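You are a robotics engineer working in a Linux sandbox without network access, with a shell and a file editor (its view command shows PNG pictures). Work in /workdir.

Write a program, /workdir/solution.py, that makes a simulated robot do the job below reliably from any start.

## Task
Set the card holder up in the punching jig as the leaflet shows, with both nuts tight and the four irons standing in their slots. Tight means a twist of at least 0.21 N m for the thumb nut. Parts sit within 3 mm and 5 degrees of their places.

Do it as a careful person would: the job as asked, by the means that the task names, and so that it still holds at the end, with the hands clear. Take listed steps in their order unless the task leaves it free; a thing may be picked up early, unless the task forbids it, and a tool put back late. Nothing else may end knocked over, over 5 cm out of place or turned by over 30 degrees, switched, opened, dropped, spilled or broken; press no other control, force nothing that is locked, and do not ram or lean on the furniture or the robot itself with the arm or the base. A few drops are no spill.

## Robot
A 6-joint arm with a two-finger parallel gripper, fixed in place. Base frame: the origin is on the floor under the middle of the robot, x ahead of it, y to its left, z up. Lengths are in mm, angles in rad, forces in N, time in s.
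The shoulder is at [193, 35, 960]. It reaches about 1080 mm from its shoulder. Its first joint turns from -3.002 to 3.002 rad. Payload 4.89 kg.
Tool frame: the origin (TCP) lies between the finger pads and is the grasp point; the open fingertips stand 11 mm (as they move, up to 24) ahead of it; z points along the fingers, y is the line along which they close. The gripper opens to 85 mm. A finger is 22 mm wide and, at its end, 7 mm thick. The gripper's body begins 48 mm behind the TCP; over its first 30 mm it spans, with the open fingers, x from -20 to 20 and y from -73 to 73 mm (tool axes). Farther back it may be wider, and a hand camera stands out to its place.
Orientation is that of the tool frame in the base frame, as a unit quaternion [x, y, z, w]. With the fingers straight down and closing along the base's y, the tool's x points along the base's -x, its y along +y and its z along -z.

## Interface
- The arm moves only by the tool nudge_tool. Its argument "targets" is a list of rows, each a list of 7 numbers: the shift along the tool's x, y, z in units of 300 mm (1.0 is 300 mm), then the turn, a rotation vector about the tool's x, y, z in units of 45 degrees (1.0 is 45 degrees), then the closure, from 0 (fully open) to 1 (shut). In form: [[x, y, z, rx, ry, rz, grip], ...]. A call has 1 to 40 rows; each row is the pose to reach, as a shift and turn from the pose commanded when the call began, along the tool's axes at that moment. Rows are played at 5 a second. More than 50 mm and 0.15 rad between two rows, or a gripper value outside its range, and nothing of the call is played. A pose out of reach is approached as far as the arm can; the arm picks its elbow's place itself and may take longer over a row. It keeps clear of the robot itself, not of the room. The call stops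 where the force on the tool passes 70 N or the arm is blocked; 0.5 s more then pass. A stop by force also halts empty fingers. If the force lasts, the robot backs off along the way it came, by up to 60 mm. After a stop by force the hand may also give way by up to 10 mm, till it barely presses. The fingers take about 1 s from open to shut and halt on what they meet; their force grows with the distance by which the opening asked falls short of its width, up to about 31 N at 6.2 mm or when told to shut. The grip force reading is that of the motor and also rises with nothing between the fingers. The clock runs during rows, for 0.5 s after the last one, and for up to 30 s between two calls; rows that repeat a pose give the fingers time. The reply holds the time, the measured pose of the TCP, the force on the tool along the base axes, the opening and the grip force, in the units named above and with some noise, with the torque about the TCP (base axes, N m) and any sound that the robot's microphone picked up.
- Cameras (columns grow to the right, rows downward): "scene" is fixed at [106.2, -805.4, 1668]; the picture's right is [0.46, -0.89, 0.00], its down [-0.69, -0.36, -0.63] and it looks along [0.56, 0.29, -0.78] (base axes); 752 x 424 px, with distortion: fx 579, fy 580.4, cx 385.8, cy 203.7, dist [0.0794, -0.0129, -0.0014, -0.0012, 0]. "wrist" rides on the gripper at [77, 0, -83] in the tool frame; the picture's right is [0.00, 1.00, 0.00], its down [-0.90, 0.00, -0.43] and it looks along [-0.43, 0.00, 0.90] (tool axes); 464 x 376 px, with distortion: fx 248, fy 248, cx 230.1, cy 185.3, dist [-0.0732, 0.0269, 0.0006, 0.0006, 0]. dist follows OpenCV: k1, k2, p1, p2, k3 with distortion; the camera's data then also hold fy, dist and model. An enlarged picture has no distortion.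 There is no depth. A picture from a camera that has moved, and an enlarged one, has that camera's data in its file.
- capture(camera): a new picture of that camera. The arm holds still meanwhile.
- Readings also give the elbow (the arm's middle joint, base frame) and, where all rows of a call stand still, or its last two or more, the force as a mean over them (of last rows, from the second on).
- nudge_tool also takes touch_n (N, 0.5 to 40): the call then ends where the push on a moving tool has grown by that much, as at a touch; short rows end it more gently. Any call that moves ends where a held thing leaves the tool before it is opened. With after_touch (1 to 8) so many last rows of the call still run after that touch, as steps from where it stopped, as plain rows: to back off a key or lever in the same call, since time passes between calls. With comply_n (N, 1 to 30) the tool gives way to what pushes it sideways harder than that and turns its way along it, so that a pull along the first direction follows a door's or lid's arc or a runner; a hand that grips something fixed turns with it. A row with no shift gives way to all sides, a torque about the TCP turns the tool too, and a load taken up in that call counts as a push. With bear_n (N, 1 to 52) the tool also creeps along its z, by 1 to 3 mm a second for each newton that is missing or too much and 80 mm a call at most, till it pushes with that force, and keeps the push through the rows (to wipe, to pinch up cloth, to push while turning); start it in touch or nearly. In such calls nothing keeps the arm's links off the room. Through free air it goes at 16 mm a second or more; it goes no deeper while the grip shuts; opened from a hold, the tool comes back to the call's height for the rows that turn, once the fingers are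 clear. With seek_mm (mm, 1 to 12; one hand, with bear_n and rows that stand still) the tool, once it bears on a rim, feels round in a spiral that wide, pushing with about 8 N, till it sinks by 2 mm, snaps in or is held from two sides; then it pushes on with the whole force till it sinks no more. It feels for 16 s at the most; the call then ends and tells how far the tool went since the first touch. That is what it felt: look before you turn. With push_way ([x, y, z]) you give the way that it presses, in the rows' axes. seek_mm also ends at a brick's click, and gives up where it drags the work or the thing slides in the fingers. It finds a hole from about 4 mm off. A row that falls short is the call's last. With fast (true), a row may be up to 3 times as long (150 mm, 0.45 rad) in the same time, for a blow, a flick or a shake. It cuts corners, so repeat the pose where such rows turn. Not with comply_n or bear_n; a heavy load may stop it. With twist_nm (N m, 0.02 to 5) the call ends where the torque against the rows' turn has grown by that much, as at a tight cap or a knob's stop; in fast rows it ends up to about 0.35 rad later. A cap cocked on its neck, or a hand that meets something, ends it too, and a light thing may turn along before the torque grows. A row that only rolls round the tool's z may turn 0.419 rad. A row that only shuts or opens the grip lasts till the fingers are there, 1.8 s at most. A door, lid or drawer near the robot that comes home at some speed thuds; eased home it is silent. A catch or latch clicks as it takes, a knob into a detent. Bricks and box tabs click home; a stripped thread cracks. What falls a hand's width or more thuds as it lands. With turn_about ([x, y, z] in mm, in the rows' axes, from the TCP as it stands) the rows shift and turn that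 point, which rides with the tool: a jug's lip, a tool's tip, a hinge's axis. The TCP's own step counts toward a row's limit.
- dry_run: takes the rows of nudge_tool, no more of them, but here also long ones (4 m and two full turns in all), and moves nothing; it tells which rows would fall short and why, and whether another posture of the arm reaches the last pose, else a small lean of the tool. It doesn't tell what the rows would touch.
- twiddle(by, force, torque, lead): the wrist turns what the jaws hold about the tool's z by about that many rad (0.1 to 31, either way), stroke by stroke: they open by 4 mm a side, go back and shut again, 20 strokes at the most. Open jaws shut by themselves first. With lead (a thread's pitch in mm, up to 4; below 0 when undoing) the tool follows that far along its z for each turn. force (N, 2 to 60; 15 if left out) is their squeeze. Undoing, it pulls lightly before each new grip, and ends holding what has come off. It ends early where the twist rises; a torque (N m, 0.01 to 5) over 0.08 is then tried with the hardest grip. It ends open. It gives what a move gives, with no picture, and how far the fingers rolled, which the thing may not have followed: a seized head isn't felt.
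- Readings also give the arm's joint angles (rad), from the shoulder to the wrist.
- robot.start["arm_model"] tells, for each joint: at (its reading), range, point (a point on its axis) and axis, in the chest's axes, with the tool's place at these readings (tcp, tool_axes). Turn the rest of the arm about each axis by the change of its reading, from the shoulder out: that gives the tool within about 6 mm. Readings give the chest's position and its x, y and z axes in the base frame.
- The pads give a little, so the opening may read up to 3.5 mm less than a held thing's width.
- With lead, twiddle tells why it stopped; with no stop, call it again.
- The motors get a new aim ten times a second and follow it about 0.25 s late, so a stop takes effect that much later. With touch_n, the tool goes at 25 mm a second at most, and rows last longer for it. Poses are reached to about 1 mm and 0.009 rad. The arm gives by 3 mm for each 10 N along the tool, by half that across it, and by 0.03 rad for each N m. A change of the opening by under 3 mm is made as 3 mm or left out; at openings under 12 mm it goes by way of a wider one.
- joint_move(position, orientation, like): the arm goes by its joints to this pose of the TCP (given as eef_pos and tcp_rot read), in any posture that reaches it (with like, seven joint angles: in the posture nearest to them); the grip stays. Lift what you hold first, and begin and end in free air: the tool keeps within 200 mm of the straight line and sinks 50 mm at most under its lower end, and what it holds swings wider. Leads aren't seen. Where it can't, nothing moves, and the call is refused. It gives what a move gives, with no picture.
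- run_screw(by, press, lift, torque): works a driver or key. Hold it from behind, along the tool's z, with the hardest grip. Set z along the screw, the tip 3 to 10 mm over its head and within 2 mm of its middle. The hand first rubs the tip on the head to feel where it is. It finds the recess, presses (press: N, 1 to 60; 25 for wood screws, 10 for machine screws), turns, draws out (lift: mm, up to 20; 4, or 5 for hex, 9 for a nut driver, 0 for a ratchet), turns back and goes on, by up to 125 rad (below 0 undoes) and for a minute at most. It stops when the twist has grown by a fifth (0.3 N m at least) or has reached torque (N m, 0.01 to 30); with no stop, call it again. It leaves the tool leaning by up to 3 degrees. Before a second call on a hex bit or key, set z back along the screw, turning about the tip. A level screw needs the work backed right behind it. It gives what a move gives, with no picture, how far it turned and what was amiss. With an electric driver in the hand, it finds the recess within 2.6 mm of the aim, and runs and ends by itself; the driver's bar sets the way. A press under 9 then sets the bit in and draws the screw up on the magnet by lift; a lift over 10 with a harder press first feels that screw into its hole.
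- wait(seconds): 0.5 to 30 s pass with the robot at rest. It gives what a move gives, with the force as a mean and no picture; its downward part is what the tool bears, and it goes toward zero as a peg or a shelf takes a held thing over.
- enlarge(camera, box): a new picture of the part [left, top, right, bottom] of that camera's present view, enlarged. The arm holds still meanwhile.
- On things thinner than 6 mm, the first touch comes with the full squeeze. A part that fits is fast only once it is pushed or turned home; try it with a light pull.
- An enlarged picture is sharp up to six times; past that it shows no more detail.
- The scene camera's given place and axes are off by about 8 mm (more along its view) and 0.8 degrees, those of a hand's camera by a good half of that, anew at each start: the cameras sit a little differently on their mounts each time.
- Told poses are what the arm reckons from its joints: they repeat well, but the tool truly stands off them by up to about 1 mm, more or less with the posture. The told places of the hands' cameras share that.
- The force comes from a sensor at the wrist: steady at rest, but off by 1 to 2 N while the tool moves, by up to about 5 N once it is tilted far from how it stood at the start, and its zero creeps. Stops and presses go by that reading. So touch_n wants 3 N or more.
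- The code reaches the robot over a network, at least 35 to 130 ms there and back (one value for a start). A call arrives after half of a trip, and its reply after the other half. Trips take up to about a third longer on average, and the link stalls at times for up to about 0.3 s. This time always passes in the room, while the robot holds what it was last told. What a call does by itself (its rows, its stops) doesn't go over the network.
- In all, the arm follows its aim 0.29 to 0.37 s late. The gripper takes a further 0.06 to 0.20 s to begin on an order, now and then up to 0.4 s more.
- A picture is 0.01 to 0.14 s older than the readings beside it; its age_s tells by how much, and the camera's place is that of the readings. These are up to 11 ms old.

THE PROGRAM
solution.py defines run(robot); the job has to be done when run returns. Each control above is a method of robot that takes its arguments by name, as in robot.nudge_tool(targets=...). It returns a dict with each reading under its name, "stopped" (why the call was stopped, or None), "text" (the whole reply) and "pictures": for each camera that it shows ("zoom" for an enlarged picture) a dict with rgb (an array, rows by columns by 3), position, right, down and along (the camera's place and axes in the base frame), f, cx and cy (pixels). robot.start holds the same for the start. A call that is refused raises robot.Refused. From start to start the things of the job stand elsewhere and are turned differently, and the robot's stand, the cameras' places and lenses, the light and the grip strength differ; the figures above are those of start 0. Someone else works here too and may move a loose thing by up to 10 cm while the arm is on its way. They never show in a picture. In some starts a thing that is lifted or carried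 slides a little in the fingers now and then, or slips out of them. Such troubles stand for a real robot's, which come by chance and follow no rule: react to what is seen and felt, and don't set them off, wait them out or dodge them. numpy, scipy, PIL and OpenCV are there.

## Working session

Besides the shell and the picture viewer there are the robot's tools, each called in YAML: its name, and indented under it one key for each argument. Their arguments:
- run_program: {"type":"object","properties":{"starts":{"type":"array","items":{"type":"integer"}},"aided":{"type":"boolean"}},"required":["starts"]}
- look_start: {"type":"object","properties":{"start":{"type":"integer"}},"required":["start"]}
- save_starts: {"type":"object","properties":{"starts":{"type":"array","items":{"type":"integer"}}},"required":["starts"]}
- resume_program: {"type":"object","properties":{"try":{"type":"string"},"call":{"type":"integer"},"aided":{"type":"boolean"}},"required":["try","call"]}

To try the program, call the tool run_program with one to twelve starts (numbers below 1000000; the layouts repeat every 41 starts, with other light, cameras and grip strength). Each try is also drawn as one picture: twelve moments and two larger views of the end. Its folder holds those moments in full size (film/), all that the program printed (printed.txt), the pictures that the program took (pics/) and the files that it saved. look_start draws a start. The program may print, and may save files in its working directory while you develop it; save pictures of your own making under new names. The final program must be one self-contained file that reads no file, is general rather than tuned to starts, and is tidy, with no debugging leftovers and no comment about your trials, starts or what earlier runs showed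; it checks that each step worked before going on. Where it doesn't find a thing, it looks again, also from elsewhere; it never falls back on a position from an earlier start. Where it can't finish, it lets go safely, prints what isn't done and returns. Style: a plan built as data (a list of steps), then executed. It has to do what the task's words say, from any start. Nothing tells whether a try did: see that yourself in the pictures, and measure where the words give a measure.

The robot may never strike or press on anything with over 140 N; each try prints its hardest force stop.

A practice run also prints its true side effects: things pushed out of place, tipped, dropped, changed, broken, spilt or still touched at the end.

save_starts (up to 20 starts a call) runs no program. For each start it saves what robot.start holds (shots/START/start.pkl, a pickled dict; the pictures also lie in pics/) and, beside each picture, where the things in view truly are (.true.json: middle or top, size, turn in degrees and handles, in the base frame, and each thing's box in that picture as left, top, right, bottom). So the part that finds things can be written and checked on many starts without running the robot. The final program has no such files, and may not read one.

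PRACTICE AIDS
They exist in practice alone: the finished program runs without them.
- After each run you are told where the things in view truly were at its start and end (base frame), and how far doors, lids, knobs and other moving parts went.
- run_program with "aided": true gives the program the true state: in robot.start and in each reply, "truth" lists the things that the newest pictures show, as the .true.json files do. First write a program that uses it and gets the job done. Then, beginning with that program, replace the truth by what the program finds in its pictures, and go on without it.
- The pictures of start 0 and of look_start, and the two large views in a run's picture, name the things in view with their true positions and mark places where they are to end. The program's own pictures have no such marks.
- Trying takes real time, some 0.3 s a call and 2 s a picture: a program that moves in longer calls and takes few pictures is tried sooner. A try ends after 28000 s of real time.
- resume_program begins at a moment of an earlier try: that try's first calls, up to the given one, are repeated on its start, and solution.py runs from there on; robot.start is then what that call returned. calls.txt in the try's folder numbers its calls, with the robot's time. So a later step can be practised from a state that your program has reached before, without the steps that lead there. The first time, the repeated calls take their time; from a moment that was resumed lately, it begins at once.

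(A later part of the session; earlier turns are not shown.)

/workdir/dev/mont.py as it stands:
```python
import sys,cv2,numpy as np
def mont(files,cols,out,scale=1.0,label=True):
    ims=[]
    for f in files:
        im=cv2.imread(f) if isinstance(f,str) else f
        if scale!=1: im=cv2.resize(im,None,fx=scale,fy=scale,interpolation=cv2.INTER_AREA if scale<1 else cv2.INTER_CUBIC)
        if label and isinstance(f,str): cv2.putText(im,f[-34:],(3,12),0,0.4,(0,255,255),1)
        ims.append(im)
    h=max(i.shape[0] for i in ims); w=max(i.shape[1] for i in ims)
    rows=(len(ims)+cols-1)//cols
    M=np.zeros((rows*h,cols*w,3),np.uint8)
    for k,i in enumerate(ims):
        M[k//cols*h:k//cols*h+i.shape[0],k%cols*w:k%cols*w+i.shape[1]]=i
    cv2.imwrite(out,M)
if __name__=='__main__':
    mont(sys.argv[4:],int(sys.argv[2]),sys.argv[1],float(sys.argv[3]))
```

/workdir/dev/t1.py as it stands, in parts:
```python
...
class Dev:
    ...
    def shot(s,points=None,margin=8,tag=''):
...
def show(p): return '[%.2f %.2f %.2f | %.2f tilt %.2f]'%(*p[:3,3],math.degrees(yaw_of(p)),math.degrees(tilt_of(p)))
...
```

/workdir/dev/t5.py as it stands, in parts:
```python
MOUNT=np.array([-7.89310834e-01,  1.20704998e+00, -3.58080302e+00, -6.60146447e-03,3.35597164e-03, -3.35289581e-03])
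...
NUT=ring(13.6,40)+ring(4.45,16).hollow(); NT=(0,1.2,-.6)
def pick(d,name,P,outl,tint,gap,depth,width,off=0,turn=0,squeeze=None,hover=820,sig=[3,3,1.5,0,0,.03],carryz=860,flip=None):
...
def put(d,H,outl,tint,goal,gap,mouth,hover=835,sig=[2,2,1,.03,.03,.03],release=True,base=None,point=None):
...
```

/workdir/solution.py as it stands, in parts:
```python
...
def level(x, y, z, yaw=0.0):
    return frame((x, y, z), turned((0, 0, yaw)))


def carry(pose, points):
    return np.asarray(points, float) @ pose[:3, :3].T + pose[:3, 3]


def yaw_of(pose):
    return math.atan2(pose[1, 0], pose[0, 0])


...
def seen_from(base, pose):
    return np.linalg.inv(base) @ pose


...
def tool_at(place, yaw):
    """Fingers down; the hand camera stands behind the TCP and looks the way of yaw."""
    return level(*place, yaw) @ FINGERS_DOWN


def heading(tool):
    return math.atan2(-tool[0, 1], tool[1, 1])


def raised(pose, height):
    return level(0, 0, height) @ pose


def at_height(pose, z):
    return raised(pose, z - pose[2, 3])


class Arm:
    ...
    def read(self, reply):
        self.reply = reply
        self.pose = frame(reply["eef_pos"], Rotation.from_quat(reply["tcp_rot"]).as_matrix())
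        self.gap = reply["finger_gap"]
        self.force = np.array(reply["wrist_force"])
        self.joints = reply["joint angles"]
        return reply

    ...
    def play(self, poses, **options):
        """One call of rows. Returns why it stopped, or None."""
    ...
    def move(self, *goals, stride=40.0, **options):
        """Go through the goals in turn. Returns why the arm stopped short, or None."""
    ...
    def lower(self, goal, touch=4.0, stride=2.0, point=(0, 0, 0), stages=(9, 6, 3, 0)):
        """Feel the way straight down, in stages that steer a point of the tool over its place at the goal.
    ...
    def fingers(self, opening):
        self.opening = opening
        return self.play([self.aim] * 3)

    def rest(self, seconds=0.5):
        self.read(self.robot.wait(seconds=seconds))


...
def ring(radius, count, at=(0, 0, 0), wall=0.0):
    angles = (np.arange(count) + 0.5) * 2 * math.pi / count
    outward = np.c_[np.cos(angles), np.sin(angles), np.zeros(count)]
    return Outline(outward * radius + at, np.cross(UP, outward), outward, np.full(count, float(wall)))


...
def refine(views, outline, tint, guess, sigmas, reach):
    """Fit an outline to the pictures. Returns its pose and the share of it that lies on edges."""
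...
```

run_program:
  starts: [2]
  aided: true

```text
start 2: the program ran to its end; ended at 241 s after 153 calls; force stops 0; side effects: jig nut0 is still touched; picture: runs/011_start2/film.png
truly, at the start (base frame, mm): punching jig middle [630.0, -244.0, 775.0], turned -172.0 degrees; punching pad middle [606.0, 163.0, 760.0], turned -96.0 degrees; tan back panel middle [589.0, 39.0, 764.0], turned -100.0 degrees; brown pocket panel middle [572.0, -85.0, 764.0], turned -95.0 degrees; clear guide plate middle [610.0, -473.0, 779.0], turned -91.0 degrees; fibre washer middle [536.0, -426.0, 765.0], turned -91.0 degrees; fibre washer middle [535.0, -476.0, 765.0], turned -91.0 degrees; narrow stitching iron middle [529.0, -616.0, 807.0], turned -91.0 degrees; narrow stitching iron middle [530.0, -526.0, 807.0], turned -91.0 degrees; wide stitching iron middle [528.0, -661.0, 807.0], turned -91.0 degrees; wide stitching iron middle [529.0, -571.0, 807.0], turned -91.0 degrees; thumb nut middle [613.0, -593.0, 770.0], turned -91.0 degrees; thumb nut middle [612.0, -653.0, 770.0], turned -91.0 degrees; iron tray middle [579.0, -542.0, 765.0], turned -91.0 degrees; leather tray middle [589.0, 39.0, 756.0], turned -98.0 degrees
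truly, at the end (base frame, mm): punching jig middle [630.0, -244.0, 775.0], turned -173.0 degrees; punching pad middle [630.0, -244.0, 769.0], turned -173.0 degrees; tan back panel middle [631.0, -244.0, 775.0], turned -172.0 degrees; brown pocket panel middle [628.0, -230.0, 777.0], turned -173.0 degrees; clear guide plate middle [630.0, -244.0, 798.0], turned -173.0 degrees; fibre washer middle [574.0, -237.0, 785.0], turned -171.0 degrees; fibre washer middle [535.0, -476.0, 765.0], turned -91.0 degrees; narrow stitching iron middle [529.0, -616.0, 807.0], turned -91.0 degrees; narrow stitching iron middle [534.0, -526.0, 807.0], turned -91.0 degrees; wide stitching iron middle [528.0, -661.0, 807.0], turned -91.0 degrees; wide stitching iron middle [529.0, -571.0, 807.0], turned -91.0 degrees; thumb nut middle [574.0, -237.0, 813.0], turned -172.0 degrees; thumb nut middle [612.0, -653.0, 770.0], turned -91.0 degrees; leather tray middle [589.0, 39.0, 756.0], turned -98.0 degrees; iron tray middle [579.0, -542.0, 765.0], turned -91.0 degrees; tape backing scrap middle [938.0, -351.0, 750.0], its own corners [[922.0, -349.0, 750.0], [923.0, -358.0, 750.0], [952.0, -353.0, 750.0], [950.0, -346.0, 750.0]], 100% lying open
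 42.9 [ 0.9 -0.1  0. ]
 lift None 19.6 [ 1.3 -0.4 -1.7]
 carry None 19.6
 jig [630.16 -244.32 764.00 | -172.63 tilt 0.00] 0.44
 held [-0.51 -0.67 -0.08 | 0.23 tilt 0.22] 0.87
 mouth None [-0.13 -0.1  21.53] [ 0.6  0.1 -1.2]
 down True [-0.23  0.2  -0.77] [0.7 0.  0.2] [-0.06, 0.04, -0.01]
 open 29.7 [ 0.8 -0.1  0. ]
 placed [-0.38 -0.25 40.07 | -0.15 tilt 0.37] 0.87
array([[-9.91731379e-01,  1.28331101e-01,  0.00000000e+00,
         6.30157095e+02],
       [-1.28331101e-01, -9.91731379e-01,  0.00000000e+00,
        -2.44320289e+02],
       [ 0.00000000e+00,  0.00000000e+00,  1.00000000e+00,
         7.64000000e+02],
       [ 0.00000000e+00,  0.00000000e+00,  0.00000000e+00,
         1.00000000e+00]])
washer [537.19 -426.19 767.00 | -91.00 tilt 0.00] 0.97
 at None [-0.09 -0.21  0.3 ]
 gap 17.9 42.5 [0.5 0.  0.7]
 lift None 17.9 [ 0.5  0.2 -0.3]
 carry None 17.9
 jig [630.01 -244.71 764.00 | -172.55 tilt 0.00] 0.56
 held [-0.26 0.10 -0.67 | -0.00 tilt 2.32] 0.88
 mouth None [-0.87 -0.56 17.84] [0.8 0.  0. ]
 down True [-0.27 -0.76 -0.36] [ 0.9 -0.1  0.5] [0.01, 0.11, 0.0]
 open 22.8 [ 0.9 -0.2  0. ]
 placed [54.73 -14.03 23.34 | 0.00 tilt 2.23] 0.84
washer [535.93 -476.13 767.00 | -91.00 tilt 0.00] 0.97
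 at stopped in row 5: the force on the tool changed by as much as was asked; the commanded pose now lies on the row's line, as far along as the tool got [-3.00e-02  1.30e-01  3.41e+01]
 gap 0.0 34.0 [ 1.2 -3.1  6.4]
 lift None 0.0 [ 0.7  0.6 -0.4]
 carry None 0.0
 jig [630.56 -244.69 764.00 | -172.38 tilt 0.00] 0.69
 held [0.43 1.01 0.04 | -0.00 tilt 0.07] 0.06
 mouth None [ 0.3   0.41 18.25] [ 0.7 -0.3 -0.2]
 down False [ 0.    0.41 -3.55] [ 0.8 -0.3  0.1] [0.02, 0.1, 0.0]
 open 22.8 [ 0.8 -0.2  0.3]
 placed [-54.80 -13.33 24.03 | 0.00 tilt 0.06] 0.06
nut [613.33 -592.71 786.00 | -91.00 tilt 0.00] 0.84
 at None [-0.33 -0.19  0.23]
 gap 28.1 43.1 [ 1.1  0.  -0.1]
 lift None 28.1 [ 0.2 -0.4 -0.8]
 carry None 28.1
 jig [630.23 -244.32 764.00 | -172.40 tilt 0.00] 0.63
 held [-1.30 -0.24 -0.29 | -0.02 tilt 2.05] 0.71
 mouth None [0.25 0.58 4.  ] [ 0.6 -0.5 -0.5]
 down True [ 0.35  0.18 -1.2 ] [ 1.9 -0.6 -1.5] [0.0, 0.04, -0.03]
array([[-9.91222666e-01,  1.32202973e-01,  0.00000000e+00,
         6.30229612e+02],
       [-1.32202973e-01, -9.91222666e-01,  0.00000000e+00,
        -2.44321095e+02],
       [ 0.00000000e+00,  0.00000000e+00,  1.00000000e+00,
         7.64000000e+02],
       [ 0.00000000e+00,  0.00000000e+00,  0.00000000e+00,
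         1.00000000e+00]])
```

```bash
cd /workdir; d=$(ls -d runs/* | tail -1); head -c -1500 $d/printed.txt | cut -c1-150; python3 dev/mont.py tmp/m.png 5 0.8 $(ls $d/pics/*zoom.png | tail -23); tail -1 $d/calls.txt
```

```text
pad [606.41 163.35 764.76 | -95.74 tilt 0.00] 1.0
 at None [0.19 0.35 0.26]
 gap 63.9 41.1 [0.  0.2 1.3]
 lift None 63.9 [ 0.7  0.3 -0.3]
 carry None 63.9
 jig [630.36 -244.18 764.00 | -172.52 tilt 0.00] 0.6
 held [0.38 -0.10 0.74 | 0.06 tilt 0.03] 0.68
 mouth None [-0.65  0.55 38.  ] [ 0.4 -0.3 -0.7]
 down True [-0.45  0.55  0.6 ] [0.3 0.6 0.3] [-0.07, 0.0, 0.01]
 open 72.9 [0.6 0.4 0.2]
 placed [-0.31 -0.45 10.26 | -0.01 tilt 0.34] 0.92
back [589.53 37.97 765.23 | -99.77 tilt 0.00] 1.0
 at None [-0.03  0.33  0.5 ]
 gap 68.1 20.4 [0.4 0.  0.4]
 lift None 68.1 [ 0.3 -0.1 -0.5]
 carry None 68.1
 jig [630.27 -244.25 764.00 | -172.36 tilt 0.00] 0.33
 held [-0.50 -0.09 0.33 | 0.13 tilt 0.49] 0.86
 mouth None [ 2.000e-02 -4.800e-01  2.836e+01] [0.  0.  0.2]
 down True [ 0.22 -0.48  0.46] [0.4 0.  0.8] [-0.01, 0.06, -0.01]
 open 75.2 [0.3 0.  0.4]
 placed [-0.48 0.74 12.16 | -0.00 tilt 0.23] 0.93
pocket [572.25 -85.69 764.54 | -94.79 tilt 0.00] 1.0
 at None [-0.46 -0.1  -0.41]
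 gap 31.3 20.9 [0.3 0.  0.2]
 lift None 31.3 [ 0.4  0.  -0.5]
 carry None 31.3
 jig [630.32 -244.09 764.00 | -172.49 tilt 0.00] 0.63
 held [0.08 -0.23 -0.32 | -0.19 tilt 0.34] 0.6
 mouth None [ 0.09  0.34 25.8 ] [ 0.4 -0.4  0.3]
 down True [-0.21 -0.96  2.3 ] [ 0.6 -0.1  0.6] [0.01, 0.05, 0.01]
 open 36.1 [0.2 0.  0.1]
 placed [-0.37 -14.45 13.78 | -0.03 tilt 0.63] 0.9
plate [610.89 -472.73 785.51 | -90.95 tilt 0.00] 0.88
 at None [-0.19  0.27 -0.34]
 gap 19.6 42.9 [ 0.9 -0.1  0. ]
 lift None 19.6 [ 1.3 -0.4 -1.7]
 carry None 19.6
 jig [630.16 -244.32 764.00 | -172.63 tilt 0.00] 0.44
 held [-0.51 -0.67 -0.08 | 0.23 tilt 0.22] 0.87
 mouth None [-0.13 -0.1  21.53] [ 0.6  0.1 -1.2]
 down True [-0.23  0.2  -0.77] [0.7 0.  0.2] [-0.06, 0.04, -0.01]
 open 29.7 [ 0.8 -0.1  0. ]
 placed [-0.38 -0.25 40.07 | -0.15 tilt 0.37] 0.87
array([[-9.91731379e-01,  1.28331101e-01,  0.00000000e+00,
         6.30157095e+02],
       [-1.28331101e-01, -9.91731379e-01,  0.00000000e+00,
        -2.44320289e+02],
       [ 0.00000000e+00,  0.00000000e+00,  1.00000000e+00,
         7.64000000e+02],
       [ 0.00000000e+00,  0.00000000e+00,  0.00000000e+00,
         1.00000000e+00]])
washer [537.19 -426.19 767.00 | -91.00 tilt 0.00] 0.97
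 at None [-0.09 -0.21  0.3 ]
 gap 17.9 42.5 [0.5 0.  0.7]
 lift None 17.9 [ 0.5  0.2 -0.3]
 carry None 17.9
 jig [630.01 -244.71 764.00 | -172.55 tilt 0.00] 0.56
 held [-0.26 0.10 -0.67 | -0.00 tilt 2.32] 0.88
 mouth None [-0.87 -0.56 
153 241.2 s nudge_tool
```

View /workdir/tmp/m.png

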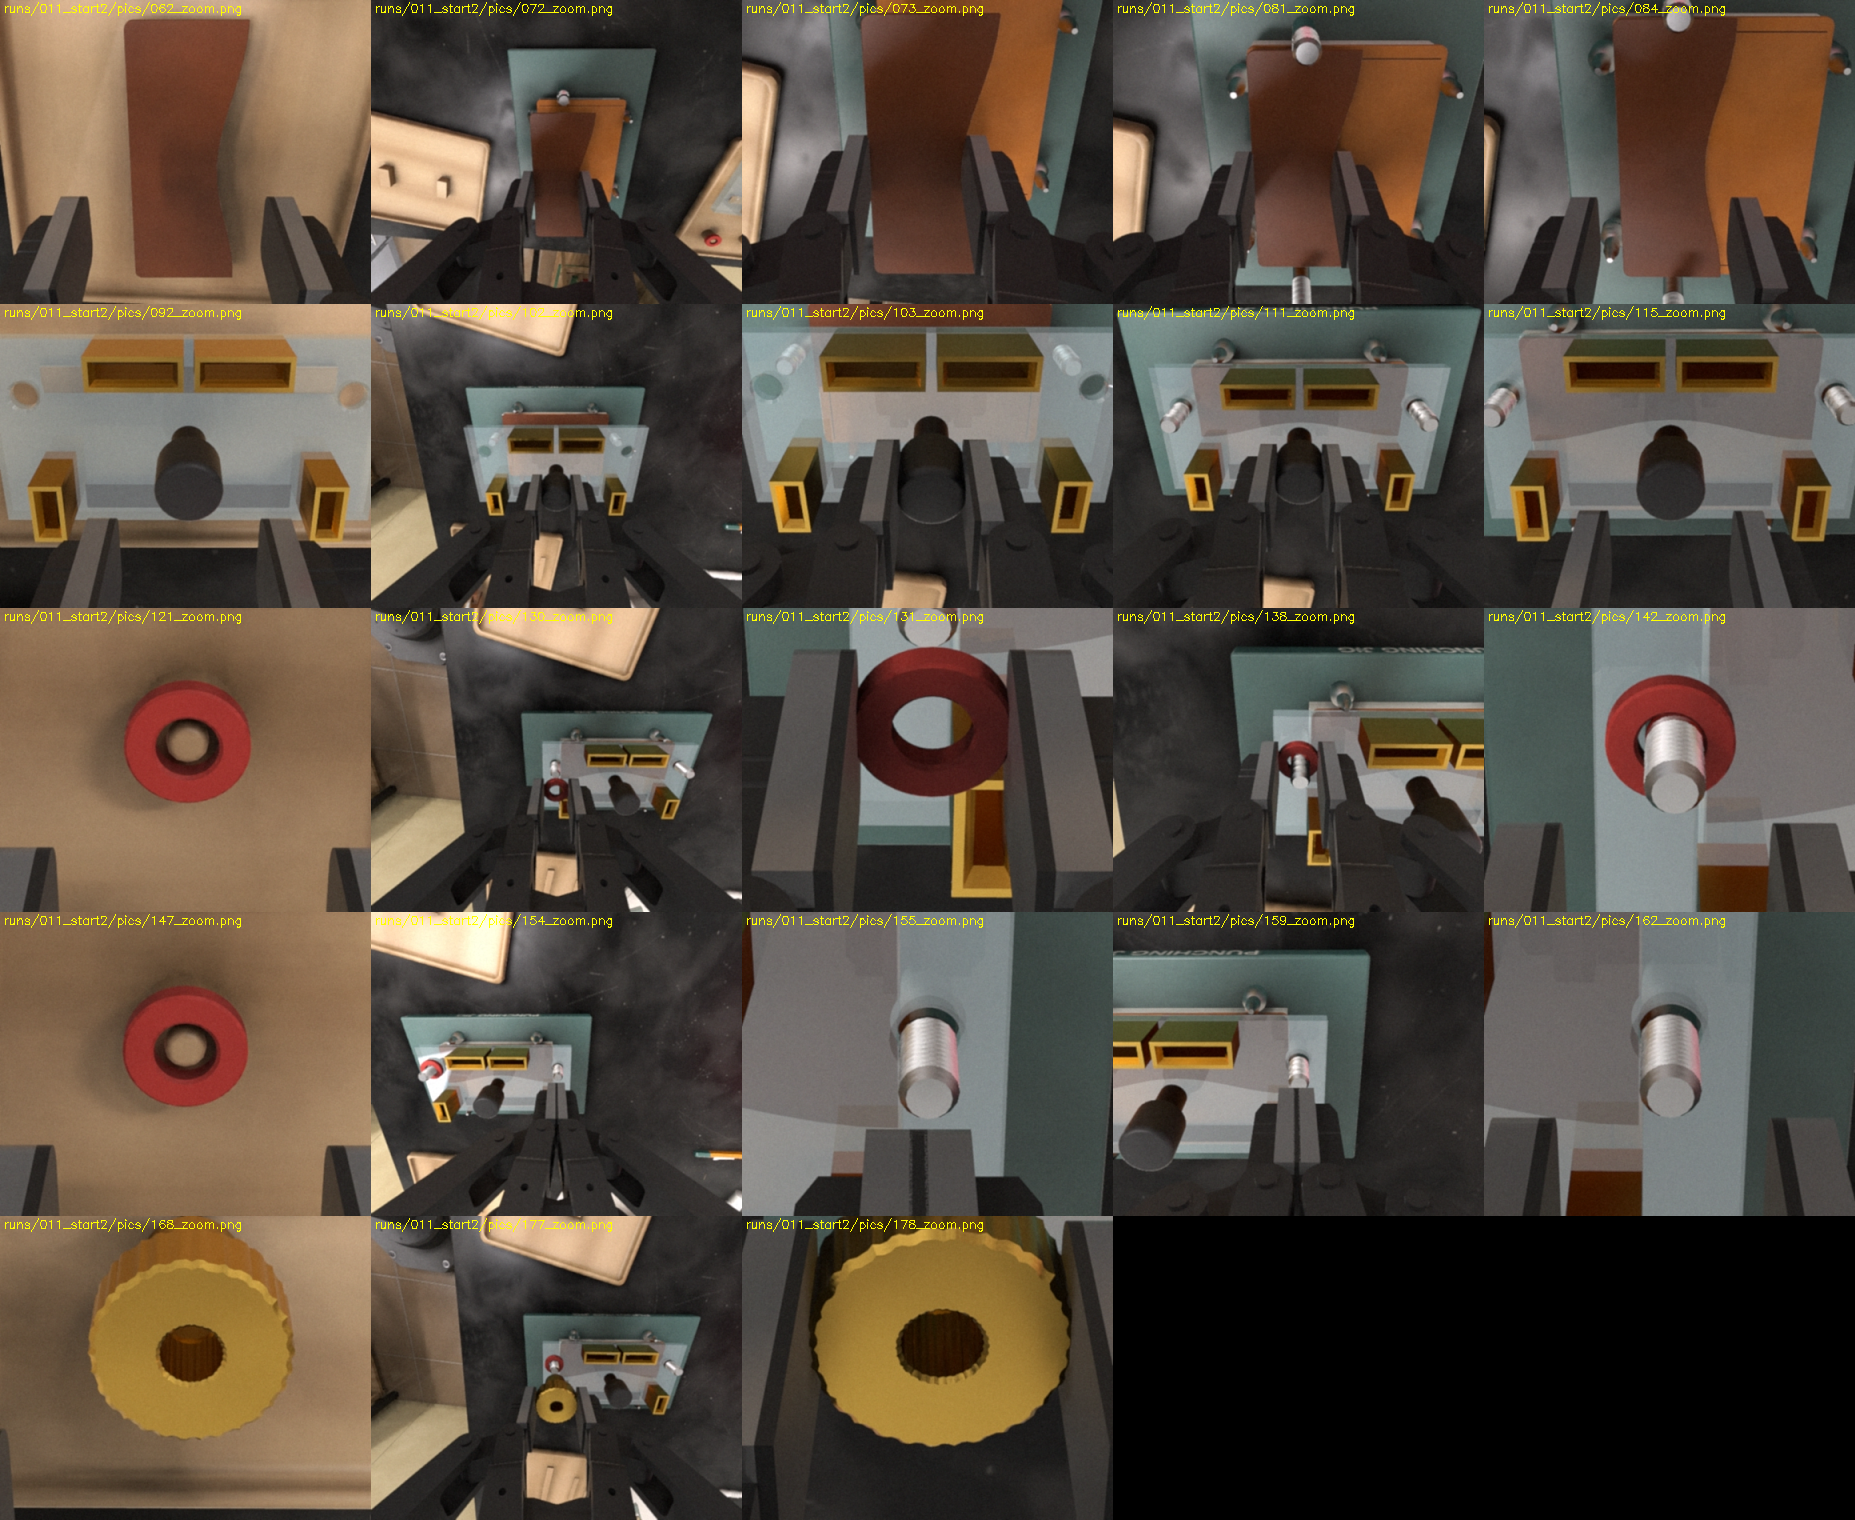

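```bash
cd /workdir; cat > dev/t7.py <<'E'
def run(robot):
    d=Dev(robot); a=d.arm; d.mount=MOUNT
    J=level(630.23,-244.32,764,math.radians(-172.4))
    def nut():
        G=at_height(J@level(54.55,-14,0),a.pose[2,3]-11.8)
        v=d.shot(carry(G,ring(20,8).points))
        P,sh=refine([v],NUT,NT,G,[.5,.5,3,.01,.01,0],3); print(' nut',show(seen_from(J,P)),round(sh,2),[(t['centre'],t['yaw'],t['tilt']) for t in d.truth if t['name']=='thumb nut'][:1])
    nut()
    for i in range(9):
        r=a.read(robot.twiddle(by=6.28,force=15,torque=0.3,lead=1.25))
        print(r['text'] if i==0 else '',{k:v for k,v in r.items() if k not in('text','truth','pictures','joint angles','elbow','chest position','chest axes','tcp_rot')})
        nut()
        if r['stopped']: break
E
cat src/[abc]_*.py dev/t1.py dev/t5.py dev/t7.py > solution.py
```

```text
(no output)
```

resume_program:
  try: "011_start2"
  call: 153
  aided: true

```text
start 2: the program ran to its end; ended at 459 s after 15 calls; force stops 0; side effects: none; picture: runs/012_start2/film.png
truly, at the start (base frame, mm): punching jig middle [630.0, -244.0, 775.0], turned -172.0 degrees; punching pad middle [606.0, 163.0, 760.0], turned -96.0 degrees; tan back panel middle [589.0, 39.0, 764.0], turned -100.0 degrees; brown pocket panel middle [572.0, -85.0, 764.0], turned -95.0 degrees; clear guide plate middle [610.0, -473.0, 779.0], turned -91.0 degrees; fibre washer middle [536.0, -426.0, 765.0], turned -91.0 degrees; fibre washer middle [535.0, -476.0, 765.0], turned -91.0 degrees; narrow stitching iron middle [529.0, -616.0, 807.0], turned -91.0 degrees; narrow stitching iron middle [530.0, -526.0, 807.0], turned -91.0 degrees; wide stitching iron middle [528.0, -661.0, 807.0], turned -91.0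 degrees; wide stitching iron middle [529.0, -571.0, 807.0], turned -91.0 degrees; thumb nut middle [613.0, -593.0, 770.0], turned -91.0 degrees; thumb nut middle [612.0, -653.0, 770.0], turned -91.0 degrees; iron tray middle [579.0, -542.0, 765.0], turned -91.0 degrees; leather tray middle [589.0, 39.0, 756.0], turned -98.0 degrees
truly, at the end (base frame, mm): punching jig middle [630.0, -244.0, 775.0], turned -173.0 degrees; punching pad middle [630.0, -244.0, 769.0], turned -172.0 degrees; tan back panel middle [631.0, -244.0, 775.0], turned -172.0 degrees; brown pocket panel middle [628.0, -230.0, 777.0], turned -173.0 degrees; clear guide plate middle [630.0, -244.0, 798.0], turned -173.0 degrees; fibre washer middle [574.0, -237.0, 785.0], turned -173.0 degrees; fibre washer middle [535.0, -476.0, 765.0], turned -91.0 degrees; narrow stitching iron middle [529.0, -616.0, 807.0], turned -91.0 degrees; narrow stitching iron middle [534.0, -526.0, 807.0], turned -91.0 degrees; wide stitching iron middle [528.0, -661.0, 807.0], turned -91.0 degrees; wide stitching iron middle [529.0, -571.0, 807.0], turned -91.0 degrees; thumb nut middle [574.0, -237.0, 803.0], turned 55.0 degrees; thumb nut middle [612.0, -653.0, 770.0], turned -91.0 degrees; leather tray middle [589.0, 39.0, 756.0], turned -98.0 degrees; iron tray middle [579.0, -542.0, 765.0], turned -91.0 degrees; tape backing scrap middle [938.0, -351.0, 750.0], its own corners [[922.0, -349.0, 750.0], [923.0, -358.0, 750.0], [952.0, -353.0, 750.0], [950.0, -346.0, 750.0]], 100% lying open
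-0.1, 0.1, 959.9]
chest axes: [[1.0, 0.0, 0.0], [0.0, 1.0, 0.0], [0.0, 0.0, 1.0]]
fingers rolled: 6.283
strokes: 4 {'stopped': None, 'time': 270.9, 'eef_pos': [574.0, -237.5, 840.9], 'wrist_force': [0.8, -0.5, 0.0], 'mean force': [0.9, -0.31, -0.24], 'moment': [0.07, 0.1, -0.01], 'finger_gap': 42.1, 'finger_force': 0.1, 'fingers rolled': 6.283, 'strokes': 4}
 nut [54.55 -13.99 61.16 | -0.00 tilt 0.52] 0.75 [([574.0, -237.0, 810.0], -173.0, 0)]
 {'stopped': None, 'time': 301.9, 'eef_pos': [574.0, -237.5, 839.6], 'wrist_force': [0.4, -0.6, -0.1], 'mean force': [0.65, -0.34, -0.21], 'moment': [0.11, 0.07, -0.01], 'finger_gap': 42.1, 'finger_force': 0.0, 'fingers rolled': 6.283, 'strokes': 4}
 nut [54.47 -14.07 59.96 | 0.00 tilt 0.46] 0.71 [([574.0, -237.0, 808.0], -173.0, 0)]
 {'stopped': None, 'time': 332.2, 'eef_pos': [574.2, -237.9, 838.5], 'wrist_force': [0.8, -0.2, 0.1], 'mean force': [0.84, -0.22, 0.05], 'moment': [0.03, 0.1, -0.02], 'finger_gap': 42.1, 'finger_force': 0.1, 'fingers rolled': 6.283, 'strokes': 4}
 nut [54.46 -14.08 58.84 | 0.00 tilt 0.51] 0.71 [([574.0, -237.0, 807.0], -172.0, 0)]
 {'stopped': None, 'time': 362.0, 'eef_pos': [574.5, -236.8, 837.3], 'wrist_force': [0.4, -0.3, -0.2], 'mean force': [0.48, -0.35, -0.18], 'moment': [0.03, 0.06, -0.01], 'finger_gap': 42.1, 'finger_force': 0.0, 'fingers rolled': 6.283, 'strokes': 4}
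 nut [54.36 -14.20 57.53 | 0.00 tilt 0.54] 0.75 [([574.0, -237.0, 806.0], -172.0, 0)]
 {'stopped': None, 'time': 392.3, 'eef_pos': [574.9, -237.2, 835.9], 'wrist_force': [0.6, -0.2, 0.1], 'mean force': [0.52, -0.43, 0.04], 'moment': [0.0, 0.07, -0.03], 'finger_gap': 42.1, 'finger_force': 0.1, 'fingers rolled': 6.283, 'strokes': 4}
 nut [54.52 -14.11 56.36 | 0.00 tilt 0.41] 0.71 [([574.0, -237.0, 805.0], -173.0, 0)]
 {'stopped': None, 'time': 424.0, 'eef_pos': [574.7, -237.6, 834.8], 'wrist_force': [0.3, -0.1, -0.6], 'mean force': [0.45, -0.09, -0.54], 'moment': [0.01, 0.04, -0.01], 'finger_gap': 42.1, 'finger_force': 0.0, 'fingers rolled': 6.283, 'strokes': 4}
 nut [54.20 -14.17 55.01 | -0.00 tilt 0.45] 0.7 [([574.0, -237.0, 803.0], -175.0, 0)]
 {'stopped': 'the twist at the wrist rose to the torque asked for', 'time': 459.0, 'eef_pos': [574.8, -237.5, 834.7], 'wrist_force': [0.5, 0.0, -0.2], 'mean force': [0.57, -0.16, -0.2], 'moment': [0.0, 0.06, 0.0], 'finger_gap': 42.3, 'finger_force': 0.0, 'fingers rolled': 2.478, 'strokes': 5}
 nut [54.49 -14.58 54.79 | 0.00 tilt 0.47] 0.77 [([574.0, -237.0, 803.0], 55.0, 0)]
```

```bash
cd /workdir; d=$(ls -d runs/* | tail -1); head -c -1500 $d/printed.txt | cut -c1-600
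```

```text
 nut [54.34 -14.11 64.84 | -0.00 tilt 0.88] 0.66 [([574.0, -237.0, 813.0], -172.0, 2)]
time: 270.9
eef_pos: [574.0, -237.5, 840.9]
tcp_rot: [0.658, 0.753, -0.006, 0.002]
wrist_force: [0.8, -0.5, 0.0]
mean force: [0.9, -0.31, -0.24]
moment: [0.07, 0.1, -0.01]
finger_gap: 42.1
finger_force: 0.1
joint angles: [-0.667, 0.4, 0.0, 1.929, 2.33, 1.583, 0.77]
elbow: [194.0, -97.2, 1352.0]
chest position: [-0.1, 0.1, 959.9]
chest axes: [[1.0, 0.0, 0.0], [0.0, 1.0, 0.0], [0.0, 0.0, 1.0]]
fingers rolled: 6.283
strokes: 4 {'stopped': None, 'time': 270.9, 'eef_pos': [574.0, -237.5, 840.9], 'wrist_force': [0.8, -0.5, 0.0], 'mean force': [0.9, -0.31, -0.24], 'moment': [0.07, 0.1, -0.01], 'finger_gap': 42.1, 'finger_force': 0.1, 'fingers rolled': 6.283, 'strokes': 4}
 nut [54.55 -13.99 61.16 | -0.00 tilt 0.52] 0.75 [([574.0, -237.0, 810.0], -173.0, 0)]
 {'stopped': None, 'time': 301.9, 'eef_pos': [574.0, -237.5, 839.6], 'wrist_force': [0.4, -0.6, -0.1], 'mean force': [0.65, -0.34, -0.21], 'moment': [0.11, 0.07, -0.01], 'finger_gap': 42.1, 'finger_force': 0.0, 'fingers rolled': 6.283, 'strokes': 4}
 nut [54.47 -14.07 59.96 | 0.00 tilt 0.46] 0.71 [([574.0, -237.0, 808.0], -173.0, 0)]
 {'stopped': None, 'time': 332.2, 'eef_pos': [574.2, -237.9, 838.5], 'wrist_force': [0.8, -0.2, 0.1], 'mean force': [0.84, -0.22, 0.05], 'moment': [0.03, 0.1, -0.02], 'finger_gap': 42.1, 'finger_force': 0.1, 'fingers
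```

```bash
cd /workdir; ls src dev runs; tail -2 runs/012_start2/calls.txt; cat > dev/t8.py <<'E'
def run(robot):
    global J
    d=Dev(robot); a=d.arm; d.mount=MOUNT
    J=level(630.23,-244.32,764,math.radians(-172.4))
    t=tool_at(carry(J,(54.55,-14,54.8+11.8)),heading(a.pose))
    a.move(raised(t,12)); a.lower(t); a.fingers(0); a.rest(); print(a.gap,a.reply['moment'],a.force)
    for tq in (0.2,0.3,0.4,0.5):
        h0=heading(a.pose); st=a.aim
        why=a.play([st@level(0,0,0,0.02*k) for k in range(1,31)],twist_nm=tq)
        m=a.reply['moment']; a.rest()
        d.shot()
        print(tq,why,round(h0-heading(a.pose),3),m,a.reply['moment'],[(t['name'][-3:],t['yaw']) for t in d.truth if t['name'] in('thumb nut','punching jig')][:2])
        a.fingers(40); a.move(raised(t,4),t); a.fingers(0)
    a.fingers(40)
    a.move(at_height(a.aim,920))
    T=level(579,-542,0,math.radians(-91))
    for x,goal in ((75,level(45.5,19,12+105,math.pi/2)),(30,level(16,-28,14+105))):
        P=T@level(x,-49,860)
        t=tool_at(P[:3,3],yaw_of(P)); a.opening=30
        a.move(at_height(a.aim,920),at_height(t,920)); d.shot(carry(P,[(0,0,0),(0,-25,-105),(0,25,-105),(25,0,-105),(-25,0,-105)]))
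        t2=tool_at(carry(P,(0,-20,0)),yaw_of(P)+math.pi/2)
        a.move(at_height(t2,920)); d.shot(carry(P,[(0,0,0),(0,-25,-105),(0,25,-105),(25,0,-105),(-25,0,-105)]))
        H=pick(d,'iron',P,None,None,30,26,8,hover=900,carryz=970,flip=False)
        put(d,H,None,None,goal,20,28,hover=925)
        a.move(at_height(a.aim,940)); d.shot()
        robot.enlarge(camera='scene',box=[280,60,440,190])
E
cat src/[abc]_*.py dev/t1.py dev/t5.py dev/t8.py > solution.py
```

```text
dev:
e1.py
e2.py
e3.py
e4.py
e5.py
g1.py
g2.py
g3.py
g4.py
geo.py
lib.py
mont.py
t1.py
t2.py
t3.py
t4.py
t5.py
t6.py
t7.py

runs:
002_start0
003_start0
004_start2
005_start2
006_start2
007_start2
008_start2
009_start2
010_start2
011_start2
012_start2

src:
a_head.py
b_arm.py
c_eye.py
167 459.0 s twiddle
168 459.1 s enlarge
```

```bash
cd /workdir && ls -la . src dev runs && cat src/a_head.py src/b_arm.py
```

```text
.:
total 60
drwxr-xr-x  9 agent agent  4096 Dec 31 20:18 .
drwxr-xr-x 22 root  root   4096 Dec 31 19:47 ..
drwxr-xr-x  2 agent agent  4096 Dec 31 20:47 dev
drwxr-xr-x  2 agent agent  4096 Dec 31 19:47 pics
drwxr-xr-x 13 agent agent  4096 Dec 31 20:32 runs
drwxr-xr-x 22 agent agent  4096 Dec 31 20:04 shots
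-rw-r--r--  1 agent agent 22749 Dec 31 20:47 solution.py
drwxr-xr-x  2 agent agent  4096 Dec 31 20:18 src
drwxr-xr-x  3 agent agent  4096 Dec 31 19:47 start0
drwxr-xr-x  2 agent agent  4096 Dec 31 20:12 tmp

dev:
total 88
drwxr-xr-x 2 agent agent 4096 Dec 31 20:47 .
drwxr-xr-x 9 agent agent 4096 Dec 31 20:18 ..
-rw-r--r-- 1 agent agent 1174 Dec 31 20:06 e1.py
-rw-r--r-- 1 agent agent 1759 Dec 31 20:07 e2.py
-rw-r--r-- 1 agent agent  186 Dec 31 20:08 e3.py
-rw-r--r-- 1 agent agent 1344 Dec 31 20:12 e4.py
-rw-r--r-- 1 agent agent 1032 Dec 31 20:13 e5.py
-rw-r--r-- 1 agent agent 1000 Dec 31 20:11 g1.py
-rw-r--r-- 1 agent agent 1867 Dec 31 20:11 g2.py
-rw-r--r-- 1 agent agent  791 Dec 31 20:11 g3.py
-rw-r--r-- 1 agent agent 2180 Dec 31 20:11 g4.py
-rw-r--r-- 1 agent agent 2656 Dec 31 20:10 geo.py
-rw-r--r-- 1 agent agent 2172 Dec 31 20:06 lib.py
-rw-r--r-- 1 agent agent  761 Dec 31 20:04 mont.py
-rw-r--r-- 1 agent agent 1314 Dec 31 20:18 t1.py
-rw-r--r-- 1 agent agent 3250 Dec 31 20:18 t2.py
-rw-r--r-- 1 agent agent 1396 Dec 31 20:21 t3.py
-rw-r--r-- 1 agent agent  645 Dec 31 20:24 t4.py
-rw-r--r-- 1 agent agent 3188 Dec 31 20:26 t5.py
-rw-r--r-- 1 agent agent 1237 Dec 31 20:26 t6.py
-rw-r--r-- 1 agent agent  734 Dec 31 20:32 t7.py
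-rw-r--r-- 1 agent agent 1502 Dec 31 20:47 t8.py

runs:
total 52
drwxr-xr-x 13 agent agent 4096 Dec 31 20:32 .
drwxr-xr-x  9 agent agent 4096 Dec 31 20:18 ..
drwxr-xr-x  4 agent agent 4096 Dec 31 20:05 002_start0
drwxr-xr-x  4 agent agent 4096 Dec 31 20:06 003_start0
drwxr-xr-x  4 agent agent 4096 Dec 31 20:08 004_start2
drwxr-xr-x  4 agent agent 4096 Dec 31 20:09 005_start2
drwxr-xr-x  4 agent agent 4096 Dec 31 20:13 006_start2
drwxr-xr-x  4 agent agent 4096 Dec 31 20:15 007_start2
drwxr-xr-x  4 agent agent 4096 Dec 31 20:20 008_start2
drwxr-xr-x  4 agent agent 4096 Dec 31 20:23 009_start2
drwxr-xr-x  4 agent agent 4096 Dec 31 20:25 010_start2
drwxr-xr-x  4 agent agent 4096 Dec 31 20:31 011_start2
drwxr-xr-x  4 agent agent 4096 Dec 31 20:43 012_start2

src:
total 28
drwxr-xr-x 2 agent agent 4096 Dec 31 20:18 .
drwxr-xr-x 9 agent agent 4096 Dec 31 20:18 ..
-rw-r--r-- 1 agent agent 1566 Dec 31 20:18 a_head.py
-rw-r--r-- 1 agent agent 7004 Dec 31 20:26 b_arm.py
-rw-r--r-- 1 agent agent 8175 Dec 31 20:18 c_eye.py
"""Set the card holder up in the punching jig, in the order that the leaflet shows.

Lengths are in mm and angles in rad. A pose is a 4x4 matrix. A part's frame lies in the
middle of its top face, with x along its long side and z up.
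"""
import math
from dataclasses import dataclass

import cv2
import numpy as np
from scipy.ndimage import gaussian_filter1d
from scipy.spatial.transform import Rotation


class Trouble(Exception):
    """A step did not work as it should."""


# ---------------------------------------------------------------- geometry

UP = np.array([0.0, 0.0, 1.0])


def wrap(angle, period=2 * math.pi):
    return (angle + period / 2) % period - period / 2


def turned(vector):
    return cv2.Rodrigues(np.asarray(vector, float))[0]


def turn_of(matrix):
    return Rotation.from_matrix(matrix).as_rotvec()


def frame(place, axes):
    pose = np.eye(4)
    pose[:3, :3], pose[:3, 3] = axes, place
    return pose


def level(x, y, z, yaw=0.0):
    return frame((x, y, z), turned((0, 0, yaw)))


def carry(pose, points):
    return np.asarray(points, float) @ pose[:3, :3].T + pose[:3, 3]


def yaw_of(pose):
    return math.atan2(pose[1, 0], pose[0, 0])


def tilt_of(pose):
    return math.acos(min(1.0, pose[2, 2]))


def stepped(pose, step):
    """The pose, shifted and turned along its own axes."""
    return pose @ frame(step[:3], turned(step[3:]))


def seen_from(base, pose):
    return np.linalg.inv(base) @ pose


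def apart(a, b):
    """Level distance between two poses."""
    return float(np.linalg.norm(a[:2, 3] - b[:2, 3]))


# ---------------------------------------------------------------- the arm

FINGERS_DOWN = frame((0, 0, 0), np.diag([-1.0, 1.0, -1.0]))
FULL_GAP = 85.0
WRIST_RANGE = 2.95


def tip_reach(gap):
    """How far the fingertips stand ahead of the TCP at this opening."""
    return float(np.interp(gap, (0, 15, 30, 50, 60, 70.4, 78, 85), (24, 24.2, 23.7, 21.2, 19.1, 16.2, 13.6, 10.9)))


def tool_at(place, yaw):
    """Fingers down; the hand camera stands behind the TCP and looks the way of yaw."""
    return level(*place, yaw) @ FINGERS_DOWN


def heading(tool):
    return math.atan2(-tool[0, 1], tool[1, 1])


def raised(pose, height):
    return level(0, 0, height) @ pose


def at_height(pose, z):
    return raised(pose, z - pose[2, 3])


class Arm:
    """Moves to poses in the base frame. Rows count from the commanded pose, which is not
    told, so a small Kalman filter keeps track of it from the measured ones."""

    SCATTER = np.diag([0.35 ** 2] * 2 + [0.6 ** 2] + [0.003 ** 2] * 3)

    def __init__(self, robot):
        self.robot = robot
        model = robot.start["arm_model"]
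        self.axis = np.array(model["point"][0][:2]) + robot.start["chest position"][:2]
        self.shoulder_z = robot.start["chest position"][2]
        self.side = abs(np.dot(np.subtract(model["tcp"], model["point"][0]), model["axis"][1]))
        self.opening = robot.start["finger_gap"]
        self.read(robot.start)
        self.resync()

    def read(self, reply):
        self.reply = reply
        self.pose = frame(reply["eef_pos"], Rotation.from_quat(reply["tcp_rot"]).as_matrix())
        self.gap = reply["finger_gap"]
        self.force = np.array(reply["wrist_force"])
        self.joints = reply["joint angles"]
        return reply

    def resync(self):
        self.aim, self.doubt = self.pose.copy(), 4 * self.SCATTER

    def polar(self, place):
        x, y = np.asarray(place)[:2] - self.axis
        return math.hypot(x, y), math.atan2(y, x)

    def shoulder_turn(self, place):
        radius, bearing = self.polar(place)
        return bearing - math.asin(min(1.0, self.side / radius))

    def wrist_turn(self, tool):
        return wrap(self.shoulder_turn(tool[:3, 3]) - heading(tool))

    def reaches(self, tool):
        wrist = carry(tool, (0, 0, -242))
        out = math.sqrt(max(0.0, self.polar(wrist)[0] ** 2 - self.side ** 2)) - 100
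        return 200 < out and math.hypot(out, wrist[2] - self.shoulder_z) < 808 and abs(self.wrist_turn(tool)) < WRIST_RANGE

    def path(self, goal, stride):
        """Poses from the present aim to the goal: round the robot, and with the wrist in its range."""
        start = self.aim
        (r0, b0), (r1, b1) = self.polar(start[:3, 3]), self.polar(goal[:3, 3])
        b1 = b0 + wrap(b1 - b0)
        wrist_now = self.joints[6] + wrap(self.wrist_turn(start) - self.joints[6])
        swing = wrap(self.shoulder_turn(goal[:3, 3]) - self.shoulder_turn(start[:3, 3])) - self.wrist_turn(goal) + wrist_now
        rest = turn_of((turned((0, 0, swing)) @ start[:3, :3]).T @ goal[:3, :3])
        length = math.hypot(r1 - r0, max(r0, r1) * (b1 - b0), goal[2, 3] - start[2, 3])
        count = max(1, math.ceil(length / stride), math.ceil((abs(swing) + np.linalg.norm(rest)) / 0.14))
        shares = np.arange(1, count + 1) / count
        if count > 1 and stride > 15:
            shares = np.r_[0.4 / count, shares[:-1], 1 - 0.3 / count, 1]
        poses = []
        for s in shares:
            radius, bearing = r0 + s * (r1 - r0), b0 + s * (b1 - b0)
            place = (*(self.axis + radius * np.array([math.cos(bearing), math.sin(bearing)])),
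                     start[2, 3] + s * (goal[2, 3] - start[2, 3]))
            poses.append(frame(place, turned((0, 0, s * swing)) @ start[:3, :3] @ turned(s * rest)))
        return poses

    def play(self, poses, **options):
        """One call of rows. Returns why it stopped, or None."""
        start, closure = self.aim, min(1.0, max(0.0, 1 - self.opening / FULL_GAP))
        rows = [[*map(float, step[:3, 3] / 300), *map(float, turn_of(step[:3, :3]) / (math.pi / 4)), closure]
                for step in (seen_from(start, pose) for pose in poses)]
        why = self.read(self.robot.nudge_tool(targets=rows, **options))["stopped"]
        way = poses[-1][:3, 3] - start[:3, 3]
        if why and "row's line" in why and 0 < np.linalg.norm(way) and np.allclose(start[:3, :3], poses[-1][:3, :3], atol=0.01):
            way = way / np.linalg.norm(way)
            self.aim = frame(start[:3, 3] + way * (way @ (self.pose - start)[:3, 3]), start[:3, :3])
            self.doubt[:3, :3] += np.outer(way, way)
        elif why or set(options) - {"touch_n"} or np.linalg.norm((self.pose - poses[-1])[:3, 3]) > 4:
            self.resync()
        else:
            self.aim = poses[-1]
            if np.linalg.norm(way) > 1.5 and not options:
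                self.track(way)
        return why

    def track(self, way):
        lever = np.eye(6)
        lever[:3, 3:] = np.cross(np.eye(3), way).T
        doubt = lever @ self.doubt @ lever.T + 0.01 * self.SCATTER
        gain = doubt @ np.linalg.inv(doubt + self.SCATTER)
        step = gain @ np.r_[(self.pose - self.aim)[:3, 3], turn_of(self.pose[:3, :3] @ self.aim[:3, :3].T)]
        self.aim = frame(self.aim[:3, 3] + step[:3], turned(step[3:]) @ self.aim[:3, :3])
        self.doubt = (np.eye(6) - gain) @ doubt

    def move(self, *goals, stride=40.0, **options):
        """Go through the goals in turn. Returns why the arm stopped short, or None."""
        for goal in goals:
            poses = self.path(goal, stride)
            size = 40 if np.allclose(goal[:3, :3], self.aim[:3, :3], atol=0.5) and len(poses) < 39 else 20
            for first in range(0, len(poses), size):
                part = poses[first:first + size]
                why = self.play(part + part[-1:], **options)
                if why:
                    return why
        return None

    def lower(self, goal, touch=4.0, stride=2.0, point=(0, 0, 0), stages=(9, 6, 3, 0)):
        """Feel the way straight down, in stages that steer a point of the tool over its place at the goal.
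        Returns why the arm stopped short, or None."""
        shift = np.zeros(3)
        for height in stages:
            if height and goal[2, 3] + height > self.aim[2, 3] - 2:
                continue
            aim = level(*shift) @ raised(goal, height)
            if apart(aim, self.aim) > 1.5 or not np.allclose(aim[:3, :3], self.aim[:3, :3], atol=0.004):
                self.move(at_height(aim, self.aim[2, 3]), stride=5, touch_n=touch)
            why = self.move(aim, stride=stride, touch_n=touch)
            if why:
                return why
            shift += 0.6 * (carry(goal, point) - carry(self.pose, point)) * (1, 1, 0)
        return None

    def fingers(self, opening):
        self.opening = opening
        return self.play([self.aim] * 3)

    def rest(self, seconds=0.5):
        self.read(self.robot.wait(seconds=seconds))
```

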